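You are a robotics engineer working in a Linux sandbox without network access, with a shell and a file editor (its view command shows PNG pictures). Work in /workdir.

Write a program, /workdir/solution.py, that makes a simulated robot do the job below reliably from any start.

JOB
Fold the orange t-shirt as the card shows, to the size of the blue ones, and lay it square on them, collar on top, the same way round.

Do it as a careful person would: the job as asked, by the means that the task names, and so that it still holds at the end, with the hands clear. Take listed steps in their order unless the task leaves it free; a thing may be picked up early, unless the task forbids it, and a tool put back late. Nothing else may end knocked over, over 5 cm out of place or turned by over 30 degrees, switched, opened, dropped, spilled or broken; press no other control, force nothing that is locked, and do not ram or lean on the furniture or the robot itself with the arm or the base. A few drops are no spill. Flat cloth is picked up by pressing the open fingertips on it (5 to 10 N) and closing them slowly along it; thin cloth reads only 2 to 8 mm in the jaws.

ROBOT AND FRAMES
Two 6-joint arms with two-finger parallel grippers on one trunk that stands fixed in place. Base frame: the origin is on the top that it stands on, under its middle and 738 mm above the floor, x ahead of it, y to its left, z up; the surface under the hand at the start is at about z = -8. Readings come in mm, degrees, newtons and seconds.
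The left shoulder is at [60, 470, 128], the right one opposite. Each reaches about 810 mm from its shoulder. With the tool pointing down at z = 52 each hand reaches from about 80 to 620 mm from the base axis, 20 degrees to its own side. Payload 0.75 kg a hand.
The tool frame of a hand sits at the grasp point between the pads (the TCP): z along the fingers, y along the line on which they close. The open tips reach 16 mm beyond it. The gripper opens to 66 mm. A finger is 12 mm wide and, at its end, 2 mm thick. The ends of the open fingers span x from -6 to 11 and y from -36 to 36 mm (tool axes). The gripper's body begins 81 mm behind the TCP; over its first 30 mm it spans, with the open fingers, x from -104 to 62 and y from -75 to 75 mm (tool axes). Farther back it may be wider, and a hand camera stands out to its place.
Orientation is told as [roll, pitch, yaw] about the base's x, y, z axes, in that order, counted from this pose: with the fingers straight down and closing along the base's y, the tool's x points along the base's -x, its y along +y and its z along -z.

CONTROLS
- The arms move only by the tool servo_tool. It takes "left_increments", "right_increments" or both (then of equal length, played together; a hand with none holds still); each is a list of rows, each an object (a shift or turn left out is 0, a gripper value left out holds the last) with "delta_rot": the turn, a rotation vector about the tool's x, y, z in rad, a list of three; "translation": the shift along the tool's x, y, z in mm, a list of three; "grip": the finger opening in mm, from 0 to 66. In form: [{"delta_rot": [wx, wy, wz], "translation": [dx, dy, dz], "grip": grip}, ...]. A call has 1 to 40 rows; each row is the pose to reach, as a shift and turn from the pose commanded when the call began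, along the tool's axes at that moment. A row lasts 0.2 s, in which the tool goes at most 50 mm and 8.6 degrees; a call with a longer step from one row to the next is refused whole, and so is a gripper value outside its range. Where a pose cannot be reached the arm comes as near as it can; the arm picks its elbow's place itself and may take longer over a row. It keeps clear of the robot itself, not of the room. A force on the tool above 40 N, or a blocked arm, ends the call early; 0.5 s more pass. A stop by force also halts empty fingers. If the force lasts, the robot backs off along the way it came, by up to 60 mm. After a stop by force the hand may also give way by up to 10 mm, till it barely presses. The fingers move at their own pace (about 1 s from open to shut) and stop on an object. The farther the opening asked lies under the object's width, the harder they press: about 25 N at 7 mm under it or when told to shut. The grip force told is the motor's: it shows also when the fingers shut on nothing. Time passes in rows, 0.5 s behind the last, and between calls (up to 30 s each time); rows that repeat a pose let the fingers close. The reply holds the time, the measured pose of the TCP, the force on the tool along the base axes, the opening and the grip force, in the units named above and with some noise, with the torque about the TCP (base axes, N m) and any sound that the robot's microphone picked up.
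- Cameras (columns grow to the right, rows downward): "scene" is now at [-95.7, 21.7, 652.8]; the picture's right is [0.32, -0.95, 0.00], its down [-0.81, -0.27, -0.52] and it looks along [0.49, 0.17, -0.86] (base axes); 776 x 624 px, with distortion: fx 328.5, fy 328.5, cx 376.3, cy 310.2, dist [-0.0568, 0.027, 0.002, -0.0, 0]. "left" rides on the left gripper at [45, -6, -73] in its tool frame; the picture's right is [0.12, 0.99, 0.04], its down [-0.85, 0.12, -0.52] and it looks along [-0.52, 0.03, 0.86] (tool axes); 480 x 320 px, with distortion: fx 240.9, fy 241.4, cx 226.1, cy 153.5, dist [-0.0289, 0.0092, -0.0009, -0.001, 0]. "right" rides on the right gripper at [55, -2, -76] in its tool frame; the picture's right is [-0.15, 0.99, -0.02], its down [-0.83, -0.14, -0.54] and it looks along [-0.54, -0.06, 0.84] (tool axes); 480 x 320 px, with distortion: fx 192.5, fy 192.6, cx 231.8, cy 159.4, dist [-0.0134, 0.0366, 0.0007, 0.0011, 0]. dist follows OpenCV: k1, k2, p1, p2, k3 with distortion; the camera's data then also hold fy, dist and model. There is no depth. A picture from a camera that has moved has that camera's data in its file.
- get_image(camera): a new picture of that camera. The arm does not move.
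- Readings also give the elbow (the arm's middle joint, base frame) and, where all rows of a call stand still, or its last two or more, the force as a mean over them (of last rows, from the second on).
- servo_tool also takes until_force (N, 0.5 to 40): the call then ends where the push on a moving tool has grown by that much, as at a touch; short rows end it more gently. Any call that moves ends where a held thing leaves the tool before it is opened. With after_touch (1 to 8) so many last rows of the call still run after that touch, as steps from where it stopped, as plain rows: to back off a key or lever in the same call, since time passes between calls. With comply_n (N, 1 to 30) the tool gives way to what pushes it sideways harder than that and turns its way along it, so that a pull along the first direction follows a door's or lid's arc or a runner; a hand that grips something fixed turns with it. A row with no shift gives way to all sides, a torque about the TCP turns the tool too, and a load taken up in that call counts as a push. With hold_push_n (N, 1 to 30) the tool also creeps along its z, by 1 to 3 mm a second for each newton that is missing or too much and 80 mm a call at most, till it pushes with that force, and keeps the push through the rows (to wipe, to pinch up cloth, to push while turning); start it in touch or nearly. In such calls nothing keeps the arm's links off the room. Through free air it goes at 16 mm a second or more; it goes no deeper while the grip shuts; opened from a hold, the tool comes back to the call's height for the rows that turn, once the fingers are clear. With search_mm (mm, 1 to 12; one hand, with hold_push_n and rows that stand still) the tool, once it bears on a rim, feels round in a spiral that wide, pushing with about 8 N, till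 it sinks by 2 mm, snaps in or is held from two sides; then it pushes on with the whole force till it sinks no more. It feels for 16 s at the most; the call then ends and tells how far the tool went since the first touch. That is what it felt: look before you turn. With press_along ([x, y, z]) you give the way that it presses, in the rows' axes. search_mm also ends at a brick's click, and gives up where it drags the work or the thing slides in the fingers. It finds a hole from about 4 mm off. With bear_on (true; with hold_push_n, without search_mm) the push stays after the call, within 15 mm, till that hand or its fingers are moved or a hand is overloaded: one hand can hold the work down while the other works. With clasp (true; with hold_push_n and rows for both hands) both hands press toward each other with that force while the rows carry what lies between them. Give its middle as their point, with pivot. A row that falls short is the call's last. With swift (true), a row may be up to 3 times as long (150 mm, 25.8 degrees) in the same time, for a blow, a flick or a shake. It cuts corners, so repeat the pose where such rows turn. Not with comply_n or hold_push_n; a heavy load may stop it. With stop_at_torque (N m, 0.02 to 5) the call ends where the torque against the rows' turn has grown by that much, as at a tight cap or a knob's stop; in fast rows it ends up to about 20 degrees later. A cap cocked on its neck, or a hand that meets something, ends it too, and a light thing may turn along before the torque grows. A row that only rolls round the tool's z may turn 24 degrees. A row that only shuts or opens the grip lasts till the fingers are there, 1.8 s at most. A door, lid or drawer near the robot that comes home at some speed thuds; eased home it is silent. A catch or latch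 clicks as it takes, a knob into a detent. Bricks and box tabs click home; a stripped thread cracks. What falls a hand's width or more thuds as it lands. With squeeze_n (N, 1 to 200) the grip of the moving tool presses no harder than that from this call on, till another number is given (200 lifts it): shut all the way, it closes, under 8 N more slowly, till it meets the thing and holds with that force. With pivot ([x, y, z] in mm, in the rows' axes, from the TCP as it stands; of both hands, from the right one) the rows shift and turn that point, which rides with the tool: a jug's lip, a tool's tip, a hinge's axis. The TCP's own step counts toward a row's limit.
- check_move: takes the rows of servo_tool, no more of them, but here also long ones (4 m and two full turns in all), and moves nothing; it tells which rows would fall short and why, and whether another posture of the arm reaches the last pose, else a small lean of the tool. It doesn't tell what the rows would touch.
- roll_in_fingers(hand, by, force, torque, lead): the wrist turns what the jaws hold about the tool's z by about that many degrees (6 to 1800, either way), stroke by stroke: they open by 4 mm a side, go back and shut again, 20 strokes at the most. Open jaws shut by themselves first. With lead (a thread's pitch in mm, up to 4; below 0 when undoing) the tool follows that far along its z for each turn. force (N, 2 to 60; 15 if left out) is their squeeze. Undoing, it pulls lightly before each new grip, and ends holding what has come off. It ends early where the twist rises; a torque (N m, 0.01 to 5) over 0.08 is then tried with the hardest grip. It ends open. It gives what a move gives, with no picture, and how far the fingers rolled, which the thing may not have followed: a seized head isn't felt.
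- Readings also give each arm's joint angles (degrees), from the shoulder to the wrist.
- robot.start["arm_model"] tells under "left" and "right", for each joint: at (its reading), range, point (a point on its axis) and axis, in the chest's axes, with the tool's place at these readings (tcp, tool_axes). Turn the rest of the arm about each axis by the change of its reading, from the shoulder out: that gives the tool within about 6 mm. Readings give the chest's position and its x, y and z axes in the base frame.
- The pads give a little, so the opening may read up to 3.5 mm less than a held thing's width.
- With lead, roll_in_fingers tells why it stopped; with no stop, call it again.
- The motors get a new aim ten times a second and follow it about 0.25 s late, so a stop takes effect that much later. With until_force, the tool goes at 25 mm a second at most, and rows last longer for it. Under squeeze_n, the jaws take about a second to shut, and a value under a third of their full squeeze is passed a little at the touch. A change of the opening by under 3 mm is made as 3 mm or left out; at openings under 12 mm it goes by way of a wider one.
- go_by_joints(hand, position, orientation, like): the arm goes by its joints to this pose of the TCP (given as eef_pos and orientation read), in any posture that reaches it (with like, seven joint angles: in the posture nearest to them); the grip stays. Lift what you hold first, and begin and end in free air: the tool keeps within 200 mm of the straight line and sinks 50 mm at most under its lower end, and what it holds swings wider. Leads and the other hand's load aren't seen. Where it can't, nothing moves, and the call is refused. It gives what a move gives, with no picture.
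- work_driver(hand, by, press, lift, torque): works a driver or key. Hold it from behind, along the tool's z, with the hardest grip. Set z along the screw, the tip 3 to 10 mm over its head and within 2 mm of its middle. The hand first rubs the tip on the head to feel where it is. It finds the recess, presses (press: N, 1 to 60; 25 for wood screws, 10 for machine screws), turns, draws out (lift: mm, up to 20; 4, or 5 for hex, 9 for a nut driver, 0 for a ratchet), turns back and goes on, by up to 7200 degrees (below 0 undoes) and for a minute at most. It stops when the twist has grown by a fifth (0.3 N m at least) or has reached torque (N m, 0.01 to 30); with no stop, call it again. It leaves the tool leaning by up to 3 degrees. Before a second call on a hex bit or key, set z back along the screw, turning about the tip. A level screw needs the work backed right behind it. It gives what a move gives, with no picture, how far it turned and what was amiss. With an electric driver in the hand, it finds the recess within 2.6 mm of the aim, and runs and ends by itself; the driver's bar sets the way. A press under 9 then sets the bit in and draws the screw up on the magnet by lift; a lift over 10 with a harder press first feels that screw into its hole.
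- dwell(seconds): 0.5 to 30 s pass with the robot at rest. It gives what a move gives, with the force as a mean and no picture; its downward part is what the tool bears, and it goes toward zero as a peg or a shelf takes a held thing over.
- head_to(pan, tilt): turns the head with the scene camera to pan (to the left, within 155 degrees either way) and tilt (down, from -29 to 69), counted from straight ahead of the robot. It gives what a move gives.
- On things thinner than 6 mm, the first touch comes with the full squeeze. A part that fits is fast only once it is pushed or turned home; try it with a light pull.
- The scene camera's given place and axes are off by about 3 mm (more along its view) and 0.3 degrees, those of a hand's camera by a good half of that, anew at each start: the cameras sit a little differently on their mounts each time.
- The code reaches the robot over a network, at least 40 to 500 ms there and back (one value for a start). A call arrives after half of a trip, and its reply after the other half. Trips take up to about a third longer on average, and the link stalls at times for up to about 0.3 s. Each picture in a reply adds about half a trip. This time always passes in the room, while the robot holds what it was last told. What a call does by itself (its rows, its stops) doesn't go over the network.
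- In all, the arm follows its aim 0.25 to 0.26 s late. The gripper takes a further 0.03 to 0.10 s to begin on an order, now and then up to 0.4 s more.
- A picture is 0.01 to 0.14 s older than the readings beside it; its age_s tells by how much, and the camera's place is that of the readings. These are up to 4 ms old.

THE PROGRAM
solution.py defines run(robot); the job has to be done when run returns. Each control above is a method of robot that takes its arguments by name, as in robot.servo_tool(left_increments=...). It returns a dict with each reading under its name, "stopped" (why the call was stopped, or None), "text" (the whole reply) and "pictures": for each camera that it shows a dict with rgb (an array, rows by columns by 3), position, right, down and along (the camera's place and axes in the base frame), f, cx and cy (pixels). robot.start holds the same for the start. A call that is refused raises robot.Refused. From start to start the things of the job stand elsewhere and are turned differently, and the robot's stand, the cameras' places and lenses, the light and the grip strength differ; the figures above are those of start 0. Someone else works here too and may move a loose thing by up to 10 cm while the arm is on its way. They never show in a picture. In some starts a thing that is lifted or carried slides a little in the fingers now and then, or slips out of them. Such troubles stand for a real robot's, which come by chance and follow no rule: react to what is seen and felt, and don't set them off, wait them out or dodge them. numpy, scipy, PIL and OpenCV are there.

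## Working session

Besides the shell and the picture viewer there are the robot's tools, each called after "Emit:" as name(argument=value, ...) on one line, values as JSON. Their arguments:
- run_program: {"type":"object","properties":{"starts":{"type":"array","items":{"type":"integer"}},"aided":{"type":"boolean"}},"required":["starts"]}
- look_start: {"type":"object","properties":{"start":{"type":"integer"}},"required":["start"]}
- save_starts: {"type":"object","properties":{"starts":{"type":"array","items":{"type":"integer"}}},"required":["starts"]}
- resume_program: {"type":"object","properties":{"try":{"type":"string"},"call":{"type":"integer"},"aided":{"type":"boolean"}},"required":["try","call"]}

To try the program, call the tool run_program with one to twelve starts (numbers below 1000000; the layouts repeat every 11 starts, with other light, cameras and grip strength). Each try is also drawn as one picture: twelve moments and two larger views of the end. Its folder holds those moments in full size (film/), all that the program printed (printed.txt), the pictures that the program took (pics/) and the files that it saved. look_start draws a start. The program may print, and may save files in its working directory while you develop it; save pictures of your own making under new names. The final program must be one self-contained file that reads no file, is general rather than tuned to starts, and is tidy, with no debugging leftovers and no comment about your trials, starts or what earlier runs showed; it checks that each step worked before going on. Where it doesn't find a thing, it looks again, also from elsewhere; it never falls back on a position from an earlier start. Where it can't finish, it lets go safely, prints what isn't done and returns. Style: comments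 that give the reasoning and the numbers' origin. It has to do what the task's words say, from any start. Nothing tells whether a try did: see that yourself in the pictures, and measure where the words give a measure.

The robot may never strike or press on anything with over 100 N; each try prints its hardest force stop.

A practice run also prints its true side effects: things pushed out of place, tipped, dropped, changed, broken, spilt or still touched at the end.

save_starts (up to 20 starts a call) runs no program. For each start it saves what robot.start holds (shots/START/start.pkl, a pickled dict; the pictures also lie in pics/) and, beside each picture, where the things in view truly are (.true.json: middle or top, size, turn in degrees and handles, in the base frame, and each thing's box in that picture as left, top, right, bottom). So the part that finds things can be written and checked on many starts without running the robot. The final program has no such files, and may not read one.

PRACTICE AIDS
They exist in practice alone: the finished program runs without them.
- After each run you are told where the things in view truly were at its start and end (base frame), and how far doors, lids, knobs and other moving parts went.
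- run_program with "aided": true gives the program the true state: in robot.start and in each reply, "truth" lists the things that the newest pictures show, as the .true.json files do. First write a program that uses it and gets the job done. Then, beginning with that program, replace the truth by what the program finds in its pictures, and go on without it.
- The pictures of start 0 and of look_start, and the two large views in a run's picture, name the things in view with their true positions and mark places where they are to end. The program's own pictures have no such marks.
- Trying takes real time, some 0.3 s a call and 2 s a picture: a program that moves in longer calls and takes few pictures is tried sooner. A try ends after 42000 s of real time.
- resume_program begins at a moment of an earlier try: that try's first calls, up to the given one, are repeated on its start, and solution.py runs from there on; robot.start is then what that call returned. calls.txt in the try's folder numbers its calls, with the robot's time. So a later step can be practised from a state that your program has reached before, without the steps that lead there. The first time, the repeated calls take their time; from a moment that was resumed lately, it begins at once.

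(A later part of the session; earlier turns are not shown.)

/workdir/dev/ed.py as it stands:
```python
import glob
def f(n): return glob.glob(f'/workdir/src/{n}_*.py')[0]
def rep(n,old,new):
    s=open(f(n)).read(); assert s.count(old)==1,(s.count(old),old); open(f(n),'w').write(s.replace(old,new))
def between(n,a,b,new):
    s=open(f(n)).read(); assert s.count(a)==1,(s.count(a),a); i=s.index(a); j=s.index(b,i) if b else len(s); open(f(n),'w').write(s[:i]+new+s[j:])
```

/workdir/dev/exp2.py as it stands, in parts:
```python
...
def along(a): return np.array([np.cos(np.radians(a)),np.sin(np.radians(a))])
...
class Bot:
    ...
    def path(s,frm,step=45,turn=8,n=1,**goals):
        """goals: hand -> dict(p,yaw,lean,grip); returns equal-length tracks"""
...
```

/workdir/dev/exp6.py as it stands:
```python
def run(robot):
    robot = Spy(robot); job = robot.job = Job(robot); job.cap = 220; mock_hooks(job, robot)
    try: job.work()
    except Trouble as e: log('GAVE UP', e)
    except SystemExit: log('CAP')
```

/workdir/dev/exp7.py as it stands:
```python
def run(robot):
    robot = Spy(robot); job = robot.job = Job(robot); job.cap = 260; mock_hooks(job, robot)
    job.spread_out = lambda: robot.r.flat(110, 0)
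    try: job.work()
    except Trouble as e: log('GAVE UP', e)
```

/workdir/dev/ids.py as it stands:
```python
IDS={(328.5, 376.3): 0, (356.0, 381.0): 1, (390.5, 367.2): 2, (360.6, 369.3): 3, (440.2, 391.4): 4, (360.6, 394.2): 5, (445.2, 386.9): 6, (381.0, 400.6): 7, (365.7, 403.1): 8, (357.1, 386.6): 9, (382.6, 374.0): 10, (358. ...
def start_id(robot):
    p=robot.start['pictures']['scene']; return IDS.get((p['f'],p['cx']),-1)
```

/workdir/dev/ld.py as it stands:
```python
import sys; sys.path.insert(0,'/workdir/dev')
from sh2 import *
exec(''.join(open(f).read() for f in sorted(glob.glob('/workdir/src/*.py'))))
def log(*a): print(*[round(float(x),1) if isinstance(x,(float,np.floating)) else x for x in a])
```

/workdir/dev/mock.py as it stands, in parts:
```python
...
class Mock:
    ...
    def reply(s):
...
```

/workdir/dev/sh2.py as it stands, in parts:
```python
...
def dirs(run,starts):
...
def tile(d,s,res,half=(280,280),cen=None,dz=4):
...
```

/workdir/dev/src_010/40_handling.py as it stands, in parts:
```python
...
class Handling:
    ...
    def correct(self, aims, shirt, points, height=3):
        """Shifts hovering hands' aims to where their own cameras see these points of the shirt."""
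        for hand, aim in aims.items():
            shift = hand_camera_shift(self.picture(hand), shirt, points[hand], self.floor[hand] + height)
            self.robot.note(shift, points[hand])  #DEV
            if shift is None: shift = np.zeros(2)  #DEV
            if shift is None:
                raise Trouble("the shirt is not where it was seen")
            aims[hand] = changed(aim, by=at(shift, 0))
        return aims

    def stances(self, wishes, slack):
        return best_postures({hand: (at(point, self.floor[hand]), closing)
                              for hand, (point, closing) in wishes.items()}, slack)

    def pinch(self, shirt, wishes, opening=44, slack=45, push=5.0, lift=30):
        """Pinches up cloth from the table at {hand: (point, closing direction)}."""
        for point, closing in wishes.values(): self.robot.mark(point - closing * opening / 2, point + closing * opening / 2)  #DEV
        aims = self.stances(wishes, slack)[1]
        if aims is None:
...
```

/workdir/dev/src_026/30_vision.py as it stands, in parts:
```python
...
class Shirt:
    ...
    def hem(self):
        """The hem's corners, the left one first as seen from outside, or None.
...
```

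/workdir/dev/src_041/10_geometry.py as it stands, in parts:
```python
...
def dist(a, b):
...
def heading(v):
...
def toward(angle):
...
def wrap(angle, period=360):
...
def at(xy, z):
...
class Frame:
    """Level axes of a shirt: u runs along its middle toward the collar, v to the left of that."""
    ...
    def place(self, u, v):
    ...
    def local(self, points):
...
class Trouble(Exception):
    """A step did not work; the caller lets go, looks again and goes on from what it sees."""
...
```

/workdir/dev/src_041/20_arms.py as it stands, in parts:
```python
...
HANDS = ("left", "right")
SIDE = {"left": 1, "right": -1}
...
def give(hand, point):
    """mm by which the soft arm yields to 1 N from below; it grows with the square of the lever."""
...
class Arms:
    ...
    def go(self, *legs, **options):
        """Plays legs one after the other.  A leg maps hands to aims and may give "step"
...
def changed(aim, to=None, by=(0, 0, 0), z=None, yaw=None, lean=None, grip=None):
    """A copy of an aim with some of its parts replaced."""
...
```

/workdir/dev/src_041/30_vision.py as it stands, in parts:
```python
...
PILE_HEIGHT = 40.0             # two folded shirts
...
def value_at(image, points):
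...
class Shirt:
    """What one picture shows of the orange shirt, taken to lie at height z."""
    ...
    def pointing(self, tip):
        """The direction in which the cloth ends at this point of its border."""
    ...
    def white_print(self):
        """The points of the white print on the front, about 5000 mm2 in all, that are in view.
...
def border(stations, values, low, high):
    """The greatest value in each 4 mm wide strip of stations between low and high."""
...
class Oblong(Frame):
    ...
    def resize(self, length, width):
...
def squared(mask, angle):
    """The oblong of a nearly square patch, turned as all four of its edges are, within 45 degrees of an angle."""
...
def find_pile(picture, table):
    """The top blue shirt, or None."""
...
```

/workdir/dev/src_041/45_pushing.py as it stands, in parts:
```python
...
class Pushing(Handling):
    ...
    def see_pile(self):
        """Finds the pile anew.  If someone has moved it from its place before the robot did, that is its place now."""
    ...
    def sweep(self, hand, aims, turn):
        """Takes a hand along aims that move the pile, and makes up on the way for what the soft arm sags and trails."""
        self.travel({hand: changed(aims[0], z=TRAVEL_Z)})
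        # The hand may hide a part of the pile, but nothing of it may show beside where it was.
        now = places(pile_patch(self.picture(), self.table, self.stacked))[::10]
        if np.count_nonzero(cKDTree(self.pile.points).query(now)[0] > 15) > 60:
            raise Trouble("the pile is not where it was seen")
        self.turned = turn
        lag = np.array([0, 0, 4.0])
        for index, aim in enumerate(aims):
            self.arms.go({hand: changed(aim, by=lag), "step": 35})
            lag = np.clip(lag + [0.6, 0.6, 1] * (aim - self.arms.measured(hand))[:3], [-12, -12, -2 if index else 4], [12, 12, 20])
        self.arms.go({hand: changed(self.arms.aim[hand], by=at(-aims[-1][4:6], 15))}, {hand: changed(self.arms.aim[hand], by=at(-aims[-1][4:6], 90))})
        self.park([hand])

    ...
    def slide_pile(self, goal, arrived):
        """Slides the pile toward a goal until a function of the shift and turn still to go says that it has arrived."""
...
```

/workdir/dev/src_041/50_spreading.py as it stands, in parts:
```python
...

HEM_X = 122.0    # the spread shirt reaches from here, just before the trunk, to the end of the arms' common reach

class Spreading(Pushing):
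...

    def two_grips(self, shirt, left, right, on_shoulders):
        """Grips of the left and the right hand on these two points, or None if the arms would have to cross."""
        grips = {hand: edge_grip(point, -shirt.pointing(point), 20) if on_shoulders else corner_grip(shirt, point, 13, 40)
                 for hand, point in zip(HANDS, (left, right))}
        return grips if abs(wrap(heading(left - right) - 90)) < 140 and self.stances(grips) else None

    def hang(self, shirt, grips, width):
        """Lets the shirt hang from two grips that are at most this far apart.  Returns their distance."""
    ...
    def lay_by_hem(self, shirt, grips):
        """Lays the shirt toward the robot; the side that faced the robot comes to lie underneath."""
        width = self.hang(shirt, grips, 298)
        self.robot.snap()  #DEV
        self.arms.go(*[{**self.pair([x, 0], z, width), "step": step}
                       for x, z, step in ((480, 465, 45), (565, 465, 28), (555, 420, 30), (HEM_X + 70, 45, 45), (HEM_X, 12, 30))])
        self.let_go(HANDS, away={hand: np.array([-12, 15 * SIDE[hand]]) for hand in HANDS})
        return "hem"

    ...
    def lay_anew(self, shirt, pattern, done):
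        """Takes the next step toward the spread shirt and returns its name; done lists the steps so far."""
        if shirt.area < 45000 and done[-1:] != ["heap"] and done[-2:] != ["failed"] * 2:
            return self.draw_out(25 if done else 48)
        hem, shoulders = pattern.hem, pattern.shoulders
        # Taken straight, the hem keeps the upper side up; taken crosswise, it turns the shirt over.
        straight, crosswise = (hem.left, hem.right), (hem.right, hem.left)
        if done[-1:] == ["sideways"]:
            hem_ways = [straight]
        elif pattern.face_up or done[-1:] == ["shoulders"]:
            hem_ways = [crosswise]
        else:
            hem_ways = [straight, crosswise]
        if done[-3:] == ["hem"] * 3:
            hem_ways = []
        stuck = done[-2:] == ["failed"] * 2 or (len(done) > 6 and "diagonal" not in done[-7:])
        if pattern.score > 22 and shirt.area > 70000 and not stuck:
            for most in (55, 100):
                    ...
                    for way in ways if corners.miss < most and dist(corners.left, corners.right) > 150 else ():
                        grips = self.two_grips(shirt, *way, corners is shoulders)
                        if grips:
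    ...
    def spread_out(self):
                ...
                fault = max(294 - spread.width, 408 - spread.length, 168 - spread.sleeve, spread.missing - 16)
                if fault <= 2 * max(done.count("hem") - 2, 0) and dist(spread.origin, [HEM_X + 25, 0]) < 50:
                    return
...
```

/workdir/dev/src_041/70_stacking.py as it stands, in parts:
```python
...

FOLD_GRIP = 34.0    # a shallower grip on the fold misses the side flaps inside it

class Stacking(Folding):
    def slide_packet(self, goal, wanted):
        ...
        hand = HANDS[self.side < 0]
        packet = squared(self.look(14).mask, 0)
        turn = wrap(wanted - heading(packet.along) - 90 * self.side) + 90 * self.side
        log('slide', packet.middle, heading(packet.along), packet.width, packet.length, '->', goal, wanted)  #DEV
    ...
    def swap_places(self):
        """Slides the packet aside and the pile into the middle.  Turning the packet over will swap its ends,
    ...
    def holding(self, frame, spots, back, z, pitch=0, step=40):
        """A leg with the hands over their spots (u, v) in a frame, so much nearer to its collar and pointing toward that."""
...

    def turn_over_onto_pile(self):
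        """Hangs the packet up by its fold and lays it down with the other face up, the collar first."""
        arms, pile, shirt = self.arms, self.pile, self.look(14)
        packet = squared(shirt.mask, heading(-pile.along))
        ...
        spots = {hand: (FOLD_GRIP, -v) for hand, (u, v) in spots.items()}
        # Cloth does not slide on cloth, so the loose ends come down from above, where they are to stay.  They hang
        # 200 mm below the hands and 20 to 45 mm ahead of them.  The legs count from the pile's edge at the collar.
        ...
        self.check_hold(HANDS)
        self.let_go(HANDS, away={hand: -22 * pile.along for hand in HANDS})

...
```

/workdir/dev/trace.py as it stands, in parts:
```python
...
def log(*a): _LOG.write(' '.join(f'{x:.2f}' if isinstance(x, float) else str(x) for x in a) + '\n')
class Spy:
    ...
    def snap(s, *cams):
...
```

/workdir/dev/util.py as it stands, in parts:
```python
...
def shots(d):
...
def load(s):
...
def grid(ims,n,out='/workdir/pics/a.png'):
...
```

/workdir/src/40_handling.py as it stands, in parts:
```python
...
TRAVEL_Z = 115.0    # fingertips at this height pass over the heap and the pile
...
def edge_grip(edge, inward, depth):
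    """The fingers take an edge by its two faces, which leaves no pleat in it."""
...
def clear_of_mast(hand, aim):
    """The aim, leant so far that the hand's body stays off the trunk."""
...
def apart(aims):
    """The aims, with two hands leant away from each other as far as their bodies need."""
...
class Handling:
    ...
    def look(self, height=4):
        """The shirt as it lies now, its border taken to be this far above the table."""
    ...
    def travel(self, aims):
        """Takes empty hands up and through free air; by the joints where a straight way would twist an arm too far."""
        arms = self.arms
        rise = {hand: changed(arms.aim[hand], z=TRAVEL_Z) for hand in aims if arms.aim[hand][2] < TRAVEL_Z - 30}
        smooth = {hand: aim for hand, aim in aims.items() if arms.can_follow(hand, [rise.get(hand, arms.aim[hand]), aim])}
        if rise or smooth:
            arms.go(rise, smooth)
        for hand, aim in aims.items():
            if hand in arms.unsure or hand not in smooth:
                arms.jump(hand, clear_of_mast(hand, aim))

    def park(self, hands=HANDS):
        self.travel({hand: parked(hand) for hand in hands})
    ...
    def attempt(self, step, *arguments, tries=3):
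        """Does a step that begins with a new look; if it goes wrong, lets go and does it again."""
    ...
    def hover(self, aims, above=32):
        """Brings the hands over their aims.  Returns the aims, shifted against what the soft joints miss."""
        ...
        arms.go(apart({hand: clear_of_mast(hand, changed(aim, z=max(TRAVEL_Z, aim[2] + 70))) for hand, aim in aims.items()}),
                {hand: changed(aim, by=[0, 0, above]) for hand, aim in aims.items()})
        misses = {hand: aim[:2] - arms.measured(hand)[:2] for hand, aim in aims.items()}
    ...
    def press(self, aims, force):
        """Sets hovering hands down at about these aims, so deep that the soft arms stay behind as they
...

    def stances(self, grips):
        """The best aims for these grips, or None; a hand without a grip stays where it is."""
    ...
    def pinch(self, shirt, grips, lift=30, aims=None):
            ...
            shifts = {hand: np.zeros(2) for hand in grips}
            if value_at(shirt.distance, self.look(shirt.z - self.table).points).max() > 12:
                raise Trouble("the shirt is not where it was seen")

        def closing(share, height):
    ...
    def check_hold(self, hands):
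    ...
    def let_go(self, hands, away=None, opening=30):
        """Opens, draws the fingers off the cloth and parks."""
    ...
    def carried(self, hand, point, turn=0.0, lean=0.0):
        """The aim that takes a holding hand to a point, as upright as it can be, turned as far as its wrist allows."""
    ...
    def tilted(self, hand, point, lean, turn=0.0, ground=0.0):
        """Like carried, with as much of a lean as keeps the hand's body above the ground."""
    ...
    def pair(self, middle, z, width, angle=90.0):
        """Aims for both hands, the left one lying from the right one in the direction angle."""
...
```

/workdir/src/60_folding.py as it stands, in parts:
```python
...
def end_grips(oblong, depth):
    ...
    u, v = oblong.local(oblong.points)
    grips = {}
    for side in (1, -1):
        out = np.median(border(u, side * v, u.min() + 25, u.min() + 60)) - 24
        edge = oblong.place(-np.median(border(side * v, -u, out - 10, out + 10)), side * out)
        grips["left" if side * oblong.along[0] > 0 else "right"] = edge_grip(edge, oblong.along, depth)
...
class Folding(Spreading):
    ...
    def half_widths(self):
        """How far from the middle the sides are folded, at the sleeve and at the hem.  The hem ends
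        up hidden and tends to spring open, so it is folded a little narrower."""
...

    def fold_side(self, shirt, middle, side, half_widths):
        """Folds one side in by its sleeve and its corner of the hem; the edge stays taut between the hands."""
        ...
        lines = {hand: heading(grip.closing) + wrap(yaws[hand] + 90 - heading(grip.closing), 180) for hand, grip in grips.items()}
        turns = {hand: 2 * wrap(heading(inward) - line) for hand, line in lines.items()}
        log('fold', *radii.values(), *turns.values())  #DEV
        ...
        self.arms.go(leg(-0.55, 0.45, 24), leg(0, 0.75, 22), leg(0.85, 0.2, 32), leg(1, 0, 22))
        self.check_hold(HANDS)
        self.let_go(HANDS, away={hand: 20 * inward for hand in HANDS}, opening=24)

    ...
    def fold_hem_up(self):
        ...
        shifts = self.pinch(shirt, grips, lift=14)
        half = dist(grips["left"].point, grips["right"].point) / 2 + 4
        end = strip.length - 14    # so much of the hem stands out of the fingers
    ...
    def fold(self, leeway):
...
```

View /workdir/pics/a.png

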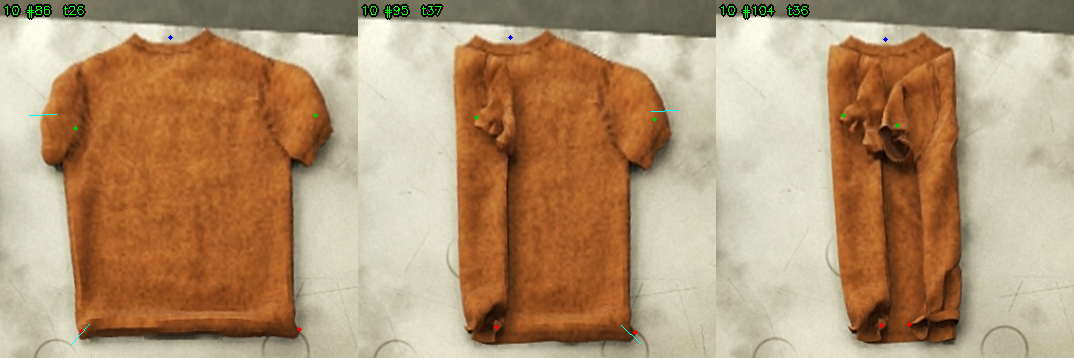

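```bash
cd /workdir && python3 - <<'E'
import sys; sys.path.insert(0,'/workdir/dev')
from sh2 import *
d=dirs('048','10')[0]; S=[s for s in shots(d) if s['n'] in (86,95,104)]
grid([tile(d,s,.6,(70,110),(160,c),10) for s,c in zip(S,(90,20,0))],3)
E
grep -E "^(91|100|92|101) " runs/048_start10/log.txt | cut -c1-200; ls runs/048_start10/film
```

```text
91 t=182.0 r=50 servo fold_left_side.fold_side.pinch | l [419.5 175.2 3.5 2.7 -0.7 -4.5 3. ] g20 F[-8 6 1] | r [119.9 140.9 1.9 62.9 7.2 12.1 2.7] g21 F[ 1 23 2]
92 t=186.3 r=89 servo body.fold_left_side.fold_side | l [427.1 25.1 17.4 2.3 15.8 9. 3. ] g20 F[ 1 -1 4] | r [126.1 43. 8.3 -56.9 -1.5 28.7 2.5] g20 F[ 1 11 1]
100 t=201.2 r=148 servo fold_right_side.fold_side.pinch | l [ 120.2 -139.1 2.1 -57.9 7.3 -11.8 1.7] g19 F[ 0 18 -1] | r [ 415.1 -184.8 0.7 1.7 -0.8 4.6 2.3] g20 F[-7 -5 2]
101 t=205.5 r=183 servo body.fold_right_side.fold_side | l [113.5 -18.1 9.4 61.5 1. -28.2 1.7] g19 F[ 2 -9 -1] | r [407.2 14.8 10.4 2.1 18.7 -5.2 2.3] g20 F[-11 -18 0]
00_172s.png
01_172s.png
02_172s.png
03_172s.png
04_173s.png
05_186s.png
06_186s.png
07_192s.png
08_206s.png
09_211s.png
10_211s.png
11_211s.png
```

View /workdir/pics/a.png

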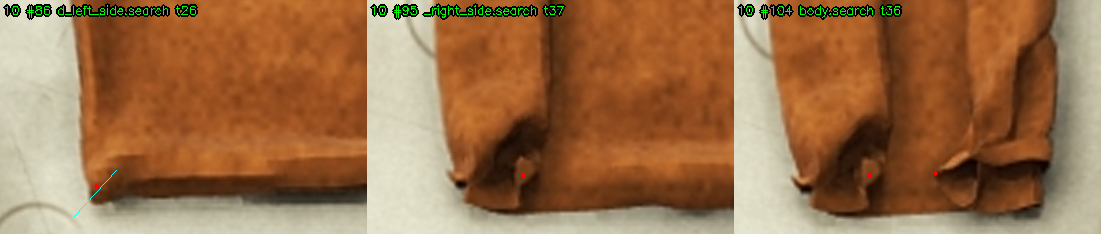

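```bash
cd /workdir && cat > dev/tm.py <<'E'
# truth measures of the orange shirt in the top blue shirt's frame (u from its spine corners)
import numpy as np
def tm(T,B):
    c=np.array(B['corners'])[:,:2]; n=np.array(T['neck'][:2]); o=np.argsort(-np.linalg.norm(c-n,axis=1))
    s=c[o[:2]].mean(0); a=c[o[2:]].mean(0)-s; a/=np.linalg.norm(a); R=np.array([a,[-a[1],a[0]]])
    f=lambda P:[tuple(int(round(x)) for x in R@(np.array(p[:2])-s)) for p in P]
    return f"B{sorted(f(B['corners']))} O{sorted(f(T['corners']))} neck{f([T['neck']])[0]} hem{f(T['own_corners'][:2])} sl{f(T['own_corners'][2:])} top{T['top_z']-B['centre'][2]:.0f}".replace(', ',',')
E
python3 - <<'E'
import sys; sys.path.insert(0,'/workdir/dev')
from sh2 import *; from tm import tm
for st in (0,1,2,5,6,10):
    s=shots(dirs('041',str(st))[0])[-1]; print(st,tm(s['T'],s['B']))
E
```

```text
0 B[(0,-70),(0,70),(189,90),(192,-90)] O[(-9,62),(-2,-95),(200,95),(219,-56)] neck(220,20) hem[(170,68),(128,-43)] sl[(140,-93),(138,85)] top52
1 B[(-3,68),(3,-68),(202,-78),(220,78)] O[(-5,76),(-4,-88),(195,77),(229,-46)] neck(221,-2) hem[(173,77),(139,-64)] sl[(127,-94),(137,64)] top47
2 B[(-4,66),(4,-66),(206,-78),(218,78)] O[(-20,-84),(-14,83),(151,102),(191,-99)] neck(196,-29) hem[(151,102),(129,-65)] sl[(119,-67),(109,67)] top53
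5 B[(-1,-66),(1,66),(193,-79),(216,79)] O[(-34,99),(-30,-87),(176,78),(202,-73)] neck(188,-18) hem[(95,90),(131,-92)] sl[(102,-65),(75,61)] top48
6 B[(0,-67),(0,67),(207,-79),(219,79)] O[(-10,72),(-8,-95),(197,65),(210,-59)] neck(197,-5) hem[(163,38),(139,-53)] sl[(76,-96),(96,74)] top52
10 B[(0,-68),(0,68),(205,-79),(206,79)] O[(-4,73),(10,-84),(215,87),(230,-59)] neck(218,7) hem[(173,69),(158,-39)] sl[(150,-100),(137,69)] top54
```

```bash
cd /workdir && python3 - <<'E'
exec(open('/workdir/dev/ld.py').read())
from tm import tm
T=[]
for st in (0,1,2,5,6,10):
    d=dirs('041',str(st))[0]; S=shots(d)
    k=[i for i,s in enumerate(S) if s['tag']=='turn_over_onto_pile'][-1]
    sp=[s for s in S[:k] if 'see_pile' in s['tag']]; p0=find_pile(load(sp[0]),sp[0]['z']); pile=find_pile(load(sp[-1]),sp[-1]['z'])
    print(st,'pile',round(p0.width),round(p0.length),'->',round(pile.width),round(pile.length),round(heading(pile.along))); pile.resize(p0.length,p0.width)
    for s in (S[k],S[k+1]):
        sh=Shirt(load(s),s['z']+36); u,v=pile.local(sh.points)
        top=np.median(border(v,u,-55,55)); l,r=(np.median(border(u,sd*v,top-85,top-25)) for sd in (1,-1))
        print('   ',s['n'],'du',round(top-pile.length),'dv',round((l-r)/2),'w',round(l+r),tm(s['T'],s['B']).split(' neck')[1][:10])
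    T.append(tile(d,S[k],1.5,(150,150),pile.middle,36))
grid(T,6)
E
```

```text
0 pile 179 214 -> 166 217 -2
    146 du 22 dv 18 w 175 (221,26) h
    149 du 24 dv 17 w 176 (222,26) h
1 pile 177 212 -> 164 214 -1
    146 du 16 dv 9 w 171 (220,-10) 
    149 du 17 dv 9 w 171 (221,-11) 
2 pile 179 214 -> 165 210 177
    111 du -16 dv -2 w 199 (198,-19) 
    116 du -15 dv -2 w 200 (199,-19) 
5 pile 179 216 -> 170 209 178
    126 du -17 dv -10 w 178 (194,-25) 
    129 du -18 dv -10 w 179 (192,-25) 
6 pile 180 212 -> 175 214 178
    115 du -17 dv 5 w 161 (198,10) h
    118 du -16 dv 5 w 160 (198,8) he
10 pile 179 211 -> 170 208 178
    135 du 14 dv 5 w 162 (225,9) he
    138 du 16 dv 6 w 161 (226,9) he
```

View /workdir/pics/a.png

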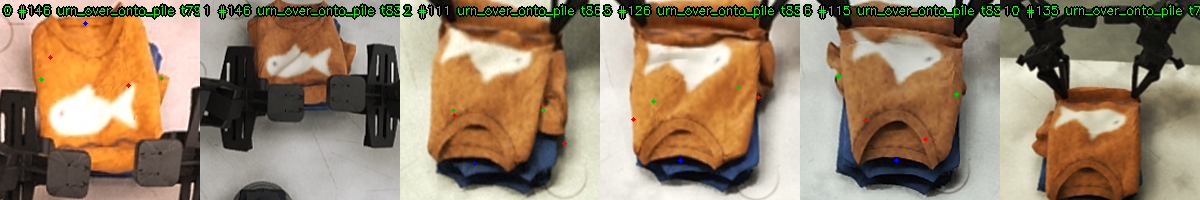

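```bash
cd /workdir && grep -h -B1 -A6 "pat" runs/0[23]*_start6/log.txt | grep get_i | sed -E 's/ t=.*get_i//; s/\[\[.*open//' | cut -c1-70 | head -12
python3 - <<'E'
import sys; sys.path.insert(0,'dev')
from ed import *
between(70,'''        # Cloth does not slide on cloth, so the loose''','''        self.let_go(HANDS, away={hand: -22''','''        shift = np.zeros(2)
        for lays_left in (2, 1, 0):
            legs = self.laying_legs(spots, shift)
            arms.go(*legs[:2])
            self.robot.snap()  #DEV
            arms.go(*legs[2:])
            self.check_hold(HANDS)
            miss = self.collar_miss()
            if abs(miss).max() < 11 - 2 * lays_left or not lays_left:
                break
            # With the same grip it comes down in the same way again, so it is peeled off and laid that much aside.
            shift = np.clip(shift - [1, 1.3] * miss, -35, 35)
            arms.go(*legs[-2:2:-1], legs[0])
''')
rep(70,'''    def turn_over_onto_pile(self):''','''    def laying_legs(self, spots, shift):
        """Cloth does not slide on cloth, so the loose ends come down from above, where they are to stay, and the fold
        follows in an arc.  They hang 200 mm below the hands and 20 to 45 mm ahead of them.  The legs count from the
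        pile's edge at the collar; the shift (u, v) moves the whole packet along u and its collar along v."""
        pile = self.pile
        return [self.holding(Frame(pile.place(shift[0], shift[1] * np.clip(1 - ahead / 198, 0, 1)), pile.along),
                             spots, pile.length - FOLD_GRIP - ahead, z, pitch)
                for ahead, z, pitch in ((-45, 275, 0), (-22, 248, 0), (-17, 218, 0), (43, 222, 0), (93, 208, 8),
                                        (148, 160, 20), (183, 105, 28), (198, PILE_HEIGHT + 24, 28))]

    def collar_miss(self):
        """How far the collar's end of the laid shirt lies beyond the pile's, and to the left of it."""
        u, v = self.pile.local(self.look(PILE_HEIGHT - 4).points)
        top = np.median(border(v, u, -55, 55))
        left, right = (np.median(border(u, side * v, top - 85, top - 25)) for side in (1, -1))
        log('miss', top - self.pile.length, (left - right) / 2, 'w', left + right)  #DEV
        return np.array([top - self.pile.length, (left - right) / 2])

    def turn_over_onto_pile(self):''')
rep(70,"arms, pile, shirt = self.arms, self.pile, self.look(14)","arms, pile, shirt = self.arms, self.pile, self.look(20)")
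rep(70,"FOLD_GRIP = 34.0 ","FOLD_GRIP = 32.0 ")
rep(70,'''        self.travel({hand: changed(aims[0], z=TRAVEL_Z)})
        self.arms.go(*[{hand: aim, "step": 30} for aim in aims], {hand: changed(aims[-1], z=80)})''','''        self.travel({hand: changed(aims[0], z=TRAVEL_Z)})
        self.hover({hand: aims[0]}, 55)
        self.check_unmoved(shirt)
        depth = 12 * give(hand, aims[0]) + self.press({hand: aims[0]}, 12)[hand]
        self.arms.go(*[{hand: changed(aim, by=[0, 0, depth - 12 * give(hand, aim)]), "step": 30} for aim in aims],
                     {}, {hand: changed(aims[-1], z=80)})''')
rep(70,"        packet = squared(self.look(14).mask, 0)\n        turn","        shirt = self.look(14)\n        packet = squared(shirt.mask, 0)\n        turn")
rep(40,'''            if value_at(shirt.distance, self.look(shirt.z - self.table).points).max() > 12:
                raise Trouble("the shirt is not where it was seen")
''','''            self.check_unmoved(shirt)
''')
rep(40,'''    def stances(self, grips):''','''    def check_unmoved(self, shirt):
        """The hands may hide a part of the shirt, but nothing of it may show beside where it was."""
        if value_at(shirt.distance, self.look(shirt.z - self.table).points).max() > 12:
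            raise Trouble("the shirt is not where it was seen")

    def stances(self, grips):''')
between(60,'''        half = dist(grips["left"].point''','''        self.check_hold(HANDS)
        self.let_go(HANDS, away={hand: 25''','''        spots = {hand: np.array(strip.local(grip.point)) for hand, grip in grips.items()}
        u, v = strip.local(shirt.points)
        left, right = (np.median(border(u, side * v, strip.length - 120, strip.length - 30)) for side in (1, -1))
        aside = (left - right - spots["left"][1] - spots["right"][1]) / 2    # from the hem's middle to the shoulders'
        end = strip.length - 4    # 14 mm of the hem stand out of the fingers, so it gets as far as the collar's points
        log('hemup', *spots.values(), aside)  #DEV

        def leg(u, z, lean):
            """Both grips go to their mirror images in a square fold; 4 mm outward each keep the hem taut."""
            points = {hand: strip.place(u + 26 - spot[0], spot[1] + 4 * SIDE[hand] + aside * u / end) for hand, spot in spots.items()}
            return {**apart({hand: self.tilted(hand, at(points[hand] + shifts[hand], self.floor[hand] + z),
                                               -lean * strip.along) for hand in HANDS}), "step": 32}

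        # Up and down at 45 degrees, the cloth hangs straight from the hands and does not drag the rest along.
        self.arms.go(leg(95, 100, 0), leg(end / 2, end / 2, 0), leg(end - 130, 158, 10), leg(end - 45, 73, 20), leg(end, 24, 20))
''')
between(60,'''    grips = {}
    for side in (1, -1):''','''        edge = oblong.place''','''    outs = {side: np.median(border(u, side * v, u.min() + 25, u.min() + 60)) - 24 for side in (1, -1)}
    wider = max(114 - sum(outs.values()), 0) / 2    # the hands get no closer to each other
    grips = {}
    for side in (1, -1):
        out = outs[side] + wider
''')
rep(60,"turns = {hand: 2 * wrap","turns = {hand: 1.3 * wrap")
E
cat > dev/b14.py <<'E'
def body(self, robot):
    self.see_pile(); self.pile.resize(211, 179); self.home = Frame([422, 362], toward(-138))
    self.fold(100)
    self.swap_places()
    self.attempt(self.turn_over_onto_pile, tries=1)
    self.look(54)
    log(tm(robot.T, robot.B))
E
tail -n +3 dev/tm.py >> dev/trace.py; python3 dev/res.py 041_start10 84 dev/b14.py
```

```text
134 body.search  0.35 top 65.0
137 body.search  0.36 top 61.0
138 slide_pile.see_pile.search  0.36 top 61.0
140 body.slide_pile.push_pile  0.36 top 61.0
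11 spread_out.search  0.2 top 87.0 B [[293, 385, 25], [287, 390, 5]]
12 lay_anew.draw_out.search  0.2 top 87.0 B [[293, 385, 25], [287, 390
17 spread_out.search  0.3 top 57.0 B [[293, 385, 25], [287, 390, 5]]
19 lay_diagonally.pinch.correction
22 lay_diagonally.pass_on.search  0.24 top 261.0 B [[293, 385, 25], [2
41 spread_out.search  0.66 top 21.0 B [[293, 385, 25], [287, 390, 5]]
43 hang.pinch.correction
44 hang.pinch.correction
```

Emit:
resume_program(try="041_start10", call=84, aided=true)

```text
start 10: the program ran to its end; ended at 282 s after 62 calls; force stops 0; side effects: cp pile was pushed out of place; picture: runs/049_start10/film.png
truly, at the start (base frame, mm): orange t-shirt middle [298.0, -19.0, 26.0], its own corners (two of the hem, then the upper outer ends) [[311.0, 31.0, -1.0], [315.0, -34.0, -2.0], [330.0, -101.0, -2.0], [252.0, 41.0, -2.0]], the middle of its top edge [291.0, -75.0, 19.0], 20% lying open; folded blue t-shirt middle [422.0, 362.0, 27.0]; folded blue t-shirt middle [413.0, 362.0, 7.0]
truly, at the end (base frame, mm): orange t-shirt middle [340.0, 67.0, 45.0], its own corners (two of the hem, then the upper outer ends) [[243.0, -30.0, 32.0], [254.0, 134.0, 46.0], [316.0, 145.0, 49.0], [335.0, 60.0, 33.0]], the middle of its top edge [222.0, 68.0, 39.0], 30% lying open; folded blue t-shirt middle [323.0, 62.0, 23.0]; folded blue t-shirt middle [320.0, 71.0, 6.0]
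```

```bash
cd /workdir && sh dev/r2.sh 1.7 5 200 | grep -v "^press\|note\|GAP"
```

```text
runs/049_start10
pile [325 384] -176 170 210
86 [[121,-163,1],[118,142,3],[402,150,-2],[420,-185,-2],[529,18,-1]] top 24 B [[320,382,26],[316,386,7]]
90 | l [423 191 1 2 0 -5 39] g0 F[-1 1 18] | r [107 152 3 62 3 15 38] g0 F[ 1 5 14]
91 | l [419 175 3 2 -0 -4 3 ] g20 F[-8 6 1] | r [121 140 2 62 7 12 2] g21 F[ 1 17 0]
fold 80 53 0 -78
92 | l [426 33 17 2 14 10 3 ] g20 F[ 1 -1 4] | r [125 50 5 -14 -1 28 2] g21 F[ 1 13 -2]
93 | l [426 14 72 2 18 6 23] g0 F[ 2 -1 -6] | r [125 28 76 -15 -1 27 24] g0 F[ 0 2 -7]
95 [[119,-163,2],[124,36,17],[415,73,14],[417,-185,-2],[528,19,-1]] top 36 B [[320,382,26],[316,386,7]]
edge [104 -4] 3 [92 93 ]
99 | l [ 109 -158 1 -57 4 -15 36] g1 F[ 0 -2 13] | r [ 422 -202 -1 2 -0 5 38] g1 F[ 1 -1 19]
100 | l [ 121 -147 1 -57 8 -14 1] g21 F[ 2 -22 4] | r [ 415 -184 1 2 -1 4 2] g20 F[-9 -6 1]
fold 107 66 0 78
101 | l [117 -29 6 21 -0 -27 1] g20 F[ 4 -12 -2] | r [406 9 9 3 17 -6 2] g20 F[-11 -18 0]
102 | l [114 -7 79 21 -0 -27 23] g0 F[ 0 -2 -6] | r [407 30 70 3 22 -1 24] g0 F[ 2 2 -6]
104 [[101,-40,18],[123,44,16],[416,80,13],[398,2,14],[518,10,-1]] top 32 B [[320,382,26],[316,386,7]]
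size [309 10] 0 w 183 l 417 beyond 11 fill 0
105 [[101,-40,18],[123,44,16],[416,80,13],[398,2,14],[518,10,-1]] top 32 B [[320,382,26],[316,386,7]]
109 | l [103 68 4 -89 5 -23 43] g0 F[ 0 10 24] | r [105 -62 3 90 4 23 41 ] g0 F[ 0 -13 30]
110 | l [119 71 5 -89 5 -23 4 ] g21 F[ 1 -7 0] | r [122 -62 3 90 4 23 2] g20 F[-1 3 -2]
hemup [24 55 ] [ 28 -71] 4
111 | l [507 79 17 -89 -3 -22 4 ] g20 F[-13 8 3] | r [501 -59 11 90 -1 24 2] g20 F[-14 -9 3]
112 | l [536 81 81 -89 -2 -23 25] g0 F[-3 1 -5] | r [528 -61 64 89 -1 24 26] g0 F[ 2 2 -7]
114 [[528,-37,5],[518,54,3],[429,82,7],[403,1,14],[523,15,-1]] top 34 B [[320,382,26],[316,386,7]]
size [419 9] -2 w 192 l 206 beyond 10 fill 0
115 [[528,-37,5],[518,54,3],[429,82,7],[403,1,14],[523,15,-1]] top 34 B [[320,382,26],[316,386,7]]
slide [419 9] -2 192 207 -> [ 280 -190] -0
118 [[528,-37,5],[518,54,3],[429,82,7],[403,1,14],[523,15,-1]] top 34 B [[320,382,26],[316,386,7]]
119 | r [418 12 7 88 6 8 64] g1 F[ -8 -13 19]
120 | r [ 276 -194 67 90 -1 -1 64] g0 F[ 0 0 -6]
pile [325 384] -176 170 209
drag left [ -0 -324] -3
pile [328 64] 178 170 207
134 [[393,-234,3],[380,-140,3],[290,-115,7],[266,-198,14],[386,-179,-1]] top 32 B [[323,62,24],[320,71,6]]
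packet [ 280 -187] 0 194 207
spots {'left': ((32),(71)),'right': ((37),(-70))}
136 [[393,-234,3],[380,-140,3],[290,-115,7],[266,-198,14],[386,-179,-1]] top 32 B [[323,62,24],[320,71,6]]
137 | l [ 184 -117 6 -89 5 -25 47] g0 F[ 1 0 10] | r [ 191 -255 7 91 4 26 46] g0 F[0 0 8]
138 | l [ 204 -119 10 -90 4 -25 7 ] g22 F[-1 2 4] | r [ 211 -260 12 90 4 25 6] g20 F[-1 2 -7]
139 | l [ 328 -119 247 -89 5 -38 6] g20 F[ 13 -26 8] | r [ 331 -260 264 90 -0 25 6] g20 F[-8 -2 -6]
140 | l [199 142 242 -91 -1 -25 6] g20 F[ 1 -3 4] | r [195 -4 241 89 0 25 6] g20 F[0 2 4]
141 [[231,-21,48],[232,129,58],[221,146,128],[231,63,146],[203,67,38]] top 254 B [[323,62,24],[320,71,6]]
142 | l [416 136 58 -84 -27 -25 6] g19 F[-11 5 2] | r [412 -9 53 82 -26 26 5] g20 F[-18 -12 1]
143 [[243,-29,32],[255,134,46],[317,146,48],[336,61,33],[223,69,39]] top 65 B [[324,62,23],[320,71,6]]
miss 1 0 w 204
144 | l [443 135 128 -84 -27 -25 30 ] g0 F[-12 6 -3] | r [439 -12 108 80 -22 32 29] g0 F[ 6 4 -4]
146 [[243,-30,32],[254,134,46],[316,145,49],[335,60,33],[222,68,39]] top 67 B [[323,62,23],[320,71,6]]
B[(-2,68),(2,-68),(199,-78),(221,78)] O[(0,93),(13,-95),(188,108),(219,-78)] neck(212,10) hem[(183,106),(186,-58)] sl[(125,-75),(99,9)] top44
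```

View /workdir/pics/a.png

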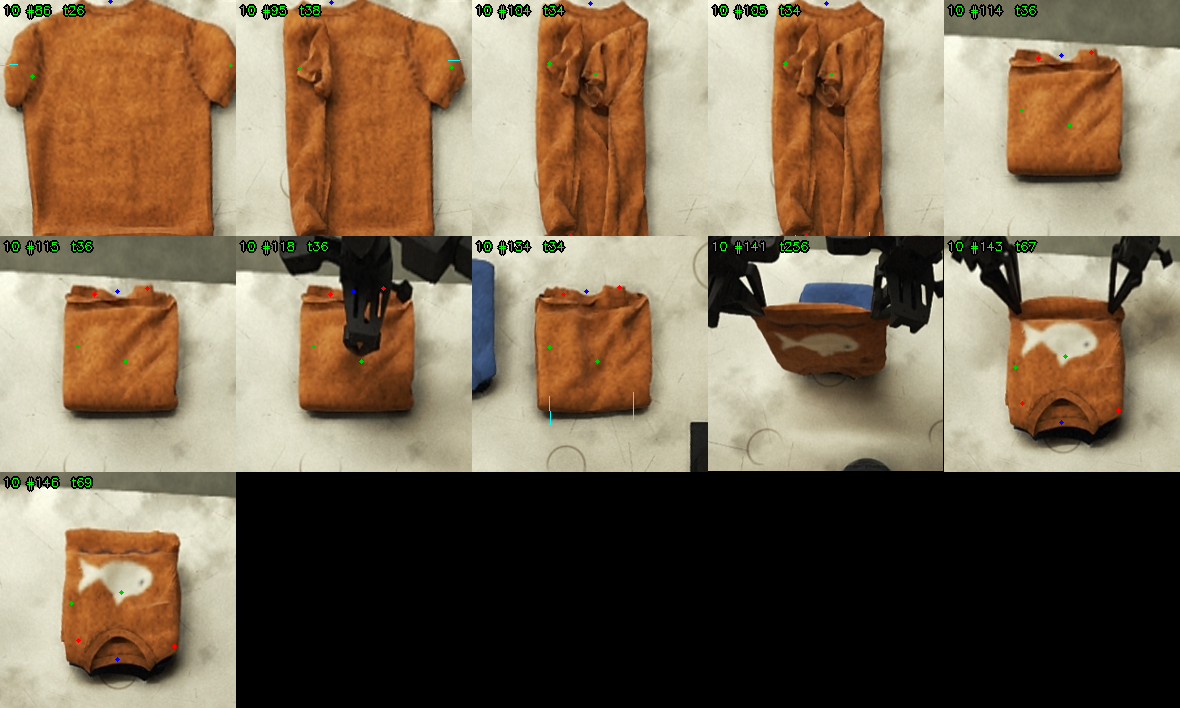

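```bash
cd /workdir && python3 - <<'E'
import sys; sys.path.insert(0,'dev')
from ed import *
rep(60,"turns = {hand: 1.3 * wrap","turns = {hand: 1.8 * wrap")
between(60,'''        """How far from the middle the sides are folded''','''    def fold_side(''','''        """How far from the middle the sides are folded, at the sleeve and at the hem.  The round folds spread when
        the second half comes to lie on them.  The hem ends up hidden and tends to open, so it is folded narrower still."""
        return self.pile.width / 2 - np.array([9.0, 18.0])

''')
between(50,'''    def two_grips(''','''        return grips if abs(wrap''','''    def two_grips(self, shirt, left, right):
        """Grips of the left and the right hand on these two corners, or None if the arms would have to cross."""
        grips = {hand: edge_grip(point, -shirt.pointing(point), 21) for hand, point in zip(HANDS, (left, right))}
''')
rep(50,"self.two_grips(shirt, *way, corners is shoulders)","self.two_grips(shirt, *way)")
between(50,'''        width = self.hang(shirt, grips, 298)''','''        self.let_go(HANDS, away={hand: np.array([-12''','''        arms = self.arms
        width = self.hang(shirt, grips, 292)
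        self.robot.snap()  #DEV
        # The corners unbend best from fingers that close nearly along their diagonals.
        arms.go({hand: self.carried(hand, [480, SIDE[hand] * width / 2, 460], wrap(90 - arms.aim[hand][3], 180) - 30 * SIDE[hand])
                 for hand in HANDS})
        # The collar comes down about 30 mm too far out, and the last of the way draws the shirt smooth.
        arms.go(*[{**self.pair([x, 0], z, width), "step": step}
                  for x, z, step in ((600, 460, 28), (590, 415, 30), (HEM_X + 80, 50, 45), (HEM_X, 18, 30))])
''')
rep(50,"HEM_X = 122.0 ","HEM_X = 136.0 ")
rep(50,"dist(spread.origin, [HEM_X + 25, 0]) < 50","dist(spread.origin, [HEM_X + 10, 0]) < 48")

between(70,'''    def collar_miss(self):''','''    def turn_over_onto_pile''','''    def fit(self):
        """How the shirt lies on the pile: by how much (u, v) its collar's end misses the pile's, and its fault."""
        pile, shirt = self.pile, self.look(PILE_HEIGHT)
        u, v = pile.local(shirt.points)
        top = np.median(border(v, u, -55, 55))
        sides = np.array([border(u, side * v, top - 150, top - 25) for side in (1, -1)])
        left, right = np.median(sides[:, -15:], axis=1)
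        edges = np.median(sides, axis=1)
        out = np.array([v.max(), -v.min()]) - edges
        off = [*(edges - pile.width / 2), edges.sum() - pile.width, top - pile.length]
        white = shirt.white_print()
        log('fit', top - pile.length, (left - right) / 2, 'edges', edges, 'out', out, u.max() - top, 'white', len(white), np.array(pile.local(white.mean(0))) if len(white) else 0, 'spine', -np.median(border(v, -u, -55, 55)))  #DEV
        return np.array([top - pile.length, (left - right) / 2]), max(np.abs(off).max() - 17, out.max() - 12, u.max() - top - 22)

''')
rep(70,"            miss = self.collar_miss()\n","            miss, fault = self.fit()\n")
between(70,'''        self.look(54)
''',None,'''        self.fit(); log(tm(self.robot.T, self.robot.B))
        if self.arms.reply['time_s'] > 300: return
        self.slide_pile(self.home, lambda way, turn: np.linalg.norm(way) < 22 and abs(turn) < 14)
        log(tm(self.robot.T, self.robot.B))
''')
E
sed -i 's/job.cap = 220/job.cap = 230/' dev/exp6.py; cat dev/build.sh dev/ov.sh; sh dev/build.sh dev/exp7.py && timeout 900 python3 dev/runmock.py down 0,6 2>&1 | tail -5; tail -12 runs/mock_start0/log.txt | cut -c1-150
```

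```text
#!/bin/sh
cd /workdir && cat src/*.py dev/trace.py dev/ids.py $1 > solution.py
#!/bin/sh
# ov.sh RUN starts... : overview of logs
r=$1; shift
for s in $@; do echo "== $s"; grep -h "^TROUBLE\|^GAP\|^STEP\|^pattern\|^spread\|^stretch\|^fold\|^edge\|^size\|^slide\|^push\|^drag\|^pile\|^packet\|^GAVE\|^CAP\|^laid\|^RETRY" /workdir/runs/${r}_start$s/log.txt | sed -E 's/([0-9])\.[0-9]+/\1/g; s/ +/ /g; s/\[ /[/g; s/\. / /g; s/\.\]/]/g' | cut -c1-120 | tr '\n' ';' | sed 's/;pattern/\npat/g; s/;fold/\nfold/; s/;slide/\nslide/; s/ up False//g'; echo; done
start 0 robot s 146 busy 37 real 8
start 6 robot s 143 busy 37 real 9
98 t=137.2 r=7 servo plan2.sweep.travel | l [307. 51.6 115. -90. 0. -22. 66. ] g0 F[0 0 4]
99 t=137.4 r=7 get_i push_pile.plan2.sweep [[359, -20, 33], [373, -117, 32], [343, -92, 32], [348, -18, 32], [335, -55, 32]] open 0.5 top 60.0 B [[286
100 t=138.4 r=7 servo push_pile.plan2.sweep | l [307. 51.6 10.4 -90. 0. -22. 66. ] g0 F[0 0 4]
101 t=139.0 r=7 servo push_pile.plan2.sweep | l [307.1 24.6 10.4 -90. 0. -22. 66. ] g0 F[0 0 4]
102 t=139.8 r=7 servo push_pile.plan2.sweep | l [290.4 -22.9 6.4 -90. 0. -22. 66. ] g0 F[0 0 4]
103 t=140.6 r=7 servo push_pile.plan2.sweep | l [273.7 -66.5 6.4 -90. 0. -22. 66. ] g0 F[0 0 4]
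104 t=141.4 r=7 servo push_pile.plan2.sweep | l [ 257. -110.1 6.4 -90. 0. -22. 66. ] g0 F[0 0 4]
105 t=142.4 r=7 servo push_pile.plan2.sweep | l [257. -88.1 96.4 -90. 0. -22. 66. ] g0 F[0 0 4]
106 t=145.4 r=7 servo sweep.park.travel | l [300. 440. 230. 0. -0. -0. 50.] g0 F[0 0 4]
107 t=145.6 r=7 get_i see2.see_pile.search [[309, -154, 33], [323, -252, 32], [293, -226, 32], [298, -152, 32], [284, -190, 32]] open 0.5 top 60.0 B [
pile [ 238.8 -196.9] 0.28 176.51 215.54
B[(0,-70),(0,70),(202,-93),(204,93)] O[(170,-33),(177,41),(188,38),(200,-60)] neck(162,3) hem[(188,38),(200,-60)] sl[(170,-33),(177,41)] top39
```

```bash
cd /workdir && python3 - <<'E'
import sys; sys.path.insert(0,'dev')
from ed import *
rep(40,"{hand: changed(aim, by=[0, 0, above]) for hand, aim in aims.items()})","{hand: clear_of_mast(hand, changed(aim, by=[0, 0, above])) for hand, aim in aims.items()})")
E
sh dev/build.sh dev/exp6.py && timeout 900 python3 dev/runmock.py heap 0,6 2>&1 | tail -5; sh dev/ov.sh mock 0 6 | cut -c1-250 | head -24
```

```text
start 0 robot s 33 busy 0 real 2
start 6 robot s 19 busy 0 real 2
== 0
pile [224 -186] 2 175 212;pile [224 -186] 2 175 212;drag right [95 -198] -2;pile [318 -384] -1 179 215;GAVE UP the orange shirt is not in view;
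== 6
pile [291 386 ] -178 178 226;pile [291 386 ] -178 178 226;GAVE UP the orange shirt is not in view;
```

```bash
cd /workdir && cat dev/runmock.py | head -30; cat dev/exp7.py; grep -n "heap\|down" dev/mock.py | head
```

```text
import sys,os,runpy,time,shutil,traceback; sys.path.insert(0,'/workdir/dev')
from mock import *
state=sys.argv[1]
for st in map(int,sys.argv[2].split(',')):
    d=f'/workdir/runs/mock_start{st}'; shutil.rmtree(d,ignore_errors=True); os.makedirs(d+'/pics'); os.chdir(d); t=time.time()
    m=Mock(st,state,seed=st+100*int(sys.argv[3]) if len(sys.argv)>3 else st)
    try: runpy.run_path('/workdir/solution.py')['run'](m)
    except Exception: traceback.print_exc()
    S=pickle.load(open('shots.pkl','rb')) if os.path.exists('shots.pkl') else []
    for k,(im,s) in enumerate(zip(m.pics[1:],S)): cv2.imwrite(f'pics/{k+1:03d}_{s["cam"]}.png',im[:,:,::-1])
    print('start',st,'robot s',round(m.t),'busy',round(m.busy),'real',round(time.time()-t))
def run(robot):
    robot = Spy(robot); job = robot.job = Job(robot); job.cap = 260; mock_hooks(job, robot)
    job.spread_out = lambda: robot.r.flat(110, 0)
    try: job.work()
    except Trouble as e: log('GAVE UP', e)
32:    def __init__(s,start,state='heap',seed=0,sol=None):
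41:        if state=='heap':
49:            s.X=np.column_stack([U[:,1]+120,y0-U[:,0]*(-1 if state=='down' else 1),np.full(len(U),s.z+2.)]); s.V=np.zeros_like(s.X)
95:        s.cam={**s.cam,'along':al,'right':r,'down':np.cross(al,r),'position':np.array([-88,70*u[1],657.])}; s.t+=1.2; return s.reply()
```

```bash
cd /workdir && timeout 900 python3 dev/runmock.py up 7,6 2>&1 | tail -5; sh dev/ov.sh mock 7 6 | cut -c1-220 | head -14; grep "lay_by_hem |" runs/mock_start6/log.txt | head -3 | cut -c1-200
```

```text
start 7 robot s 353 busy 160 real 26
start 6 robot s 244 busy 125 real 19
== 7
pile [309 -433] 26 185 211;pile [309 -433] 26 185 211
pat 138343 135 0 hem 4 sh 0;spread [119 100] -0 w 300 l 422 sl 225 miss 1;stretch 292 264;STEP hem
pat 121027 89 0 hem 13 sh 0;spread [131 -0] 0 w 296 l 417 sl 152 miss 3;stretch 292 279;STEP hem
pat 116191 62 5 hem 19 sh 9;stretch 292 256;STEP hem
pat 117983 67 0 hem 15 sh 8;stretch 264 236;STEP shoulders
pat 95644 40 -5 hem 28 sh 39;stretch 261 227;STEP sideways
pat 92315 39 -90 hem 17 sh 67;stretch 283 253;STEP hem
pat 94360 41 0 hem 91 sh 16;stretch 266 236;STEP shoulders
pat 96650 42 180 hem 40 sh 45 up True;stretch 480 463;STEP diagonal
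pat 87595 35 -40 hem 220 sh 2;stretch 275 260;STEP shoulders
pat 105383 68 180 hem 9 sh 40 up True;stretch 292 264;STEP hem
pat 121381 91 0 hem 12 sh 1;spread [131 -1] 0 w 296 l 417 sl 162 miss 4
fold 57 58 0 -81;edge [129 -1] 0 [100 88 ];fold 64 62 0 81;size [337 10 ] -0 w 182 l 418 beyond 7 fill 0;size [445 7] -0 w 179 l 198 beyond 16 fill 1
21 t=25.6 r=2 servo spread_out.lay_anew.lay_by_hem | l [ 480. 129.2 460. -120. 40.5 -32.6 4. ] g20 F[0 0 4] | r [ 480. -129.2 460. 120. 40.5 32.6 4. ] g20 F[0 0 4]
22 t=30.4 r=2 servo spread_out.lay_anew.lay_by_hem | l [ 136. 129.2 14. -120. 0. 0. 4. ] g20 F[0 0 4] | r [ 136. -129.2 14. 120. -0. -0. 4. ] g20 F[0 0 4]
34 t=48.2 r=3 servo spread_out.lay_anew.lay_by_hem | l [ 480. 138.3 460. -120. 40.9 -32.2 4. ] g20 F[0 0 4] | r [ 480. -138.3 460. 120. 40.9 32.2 4. ] g20 F[0 0 4]
```

```bash
cd /workdir && sh dev/build.sh dev/exp6.py && rm -rf dev/src_050 && cp -r src dev/src_050
```

```text
(no output)
```

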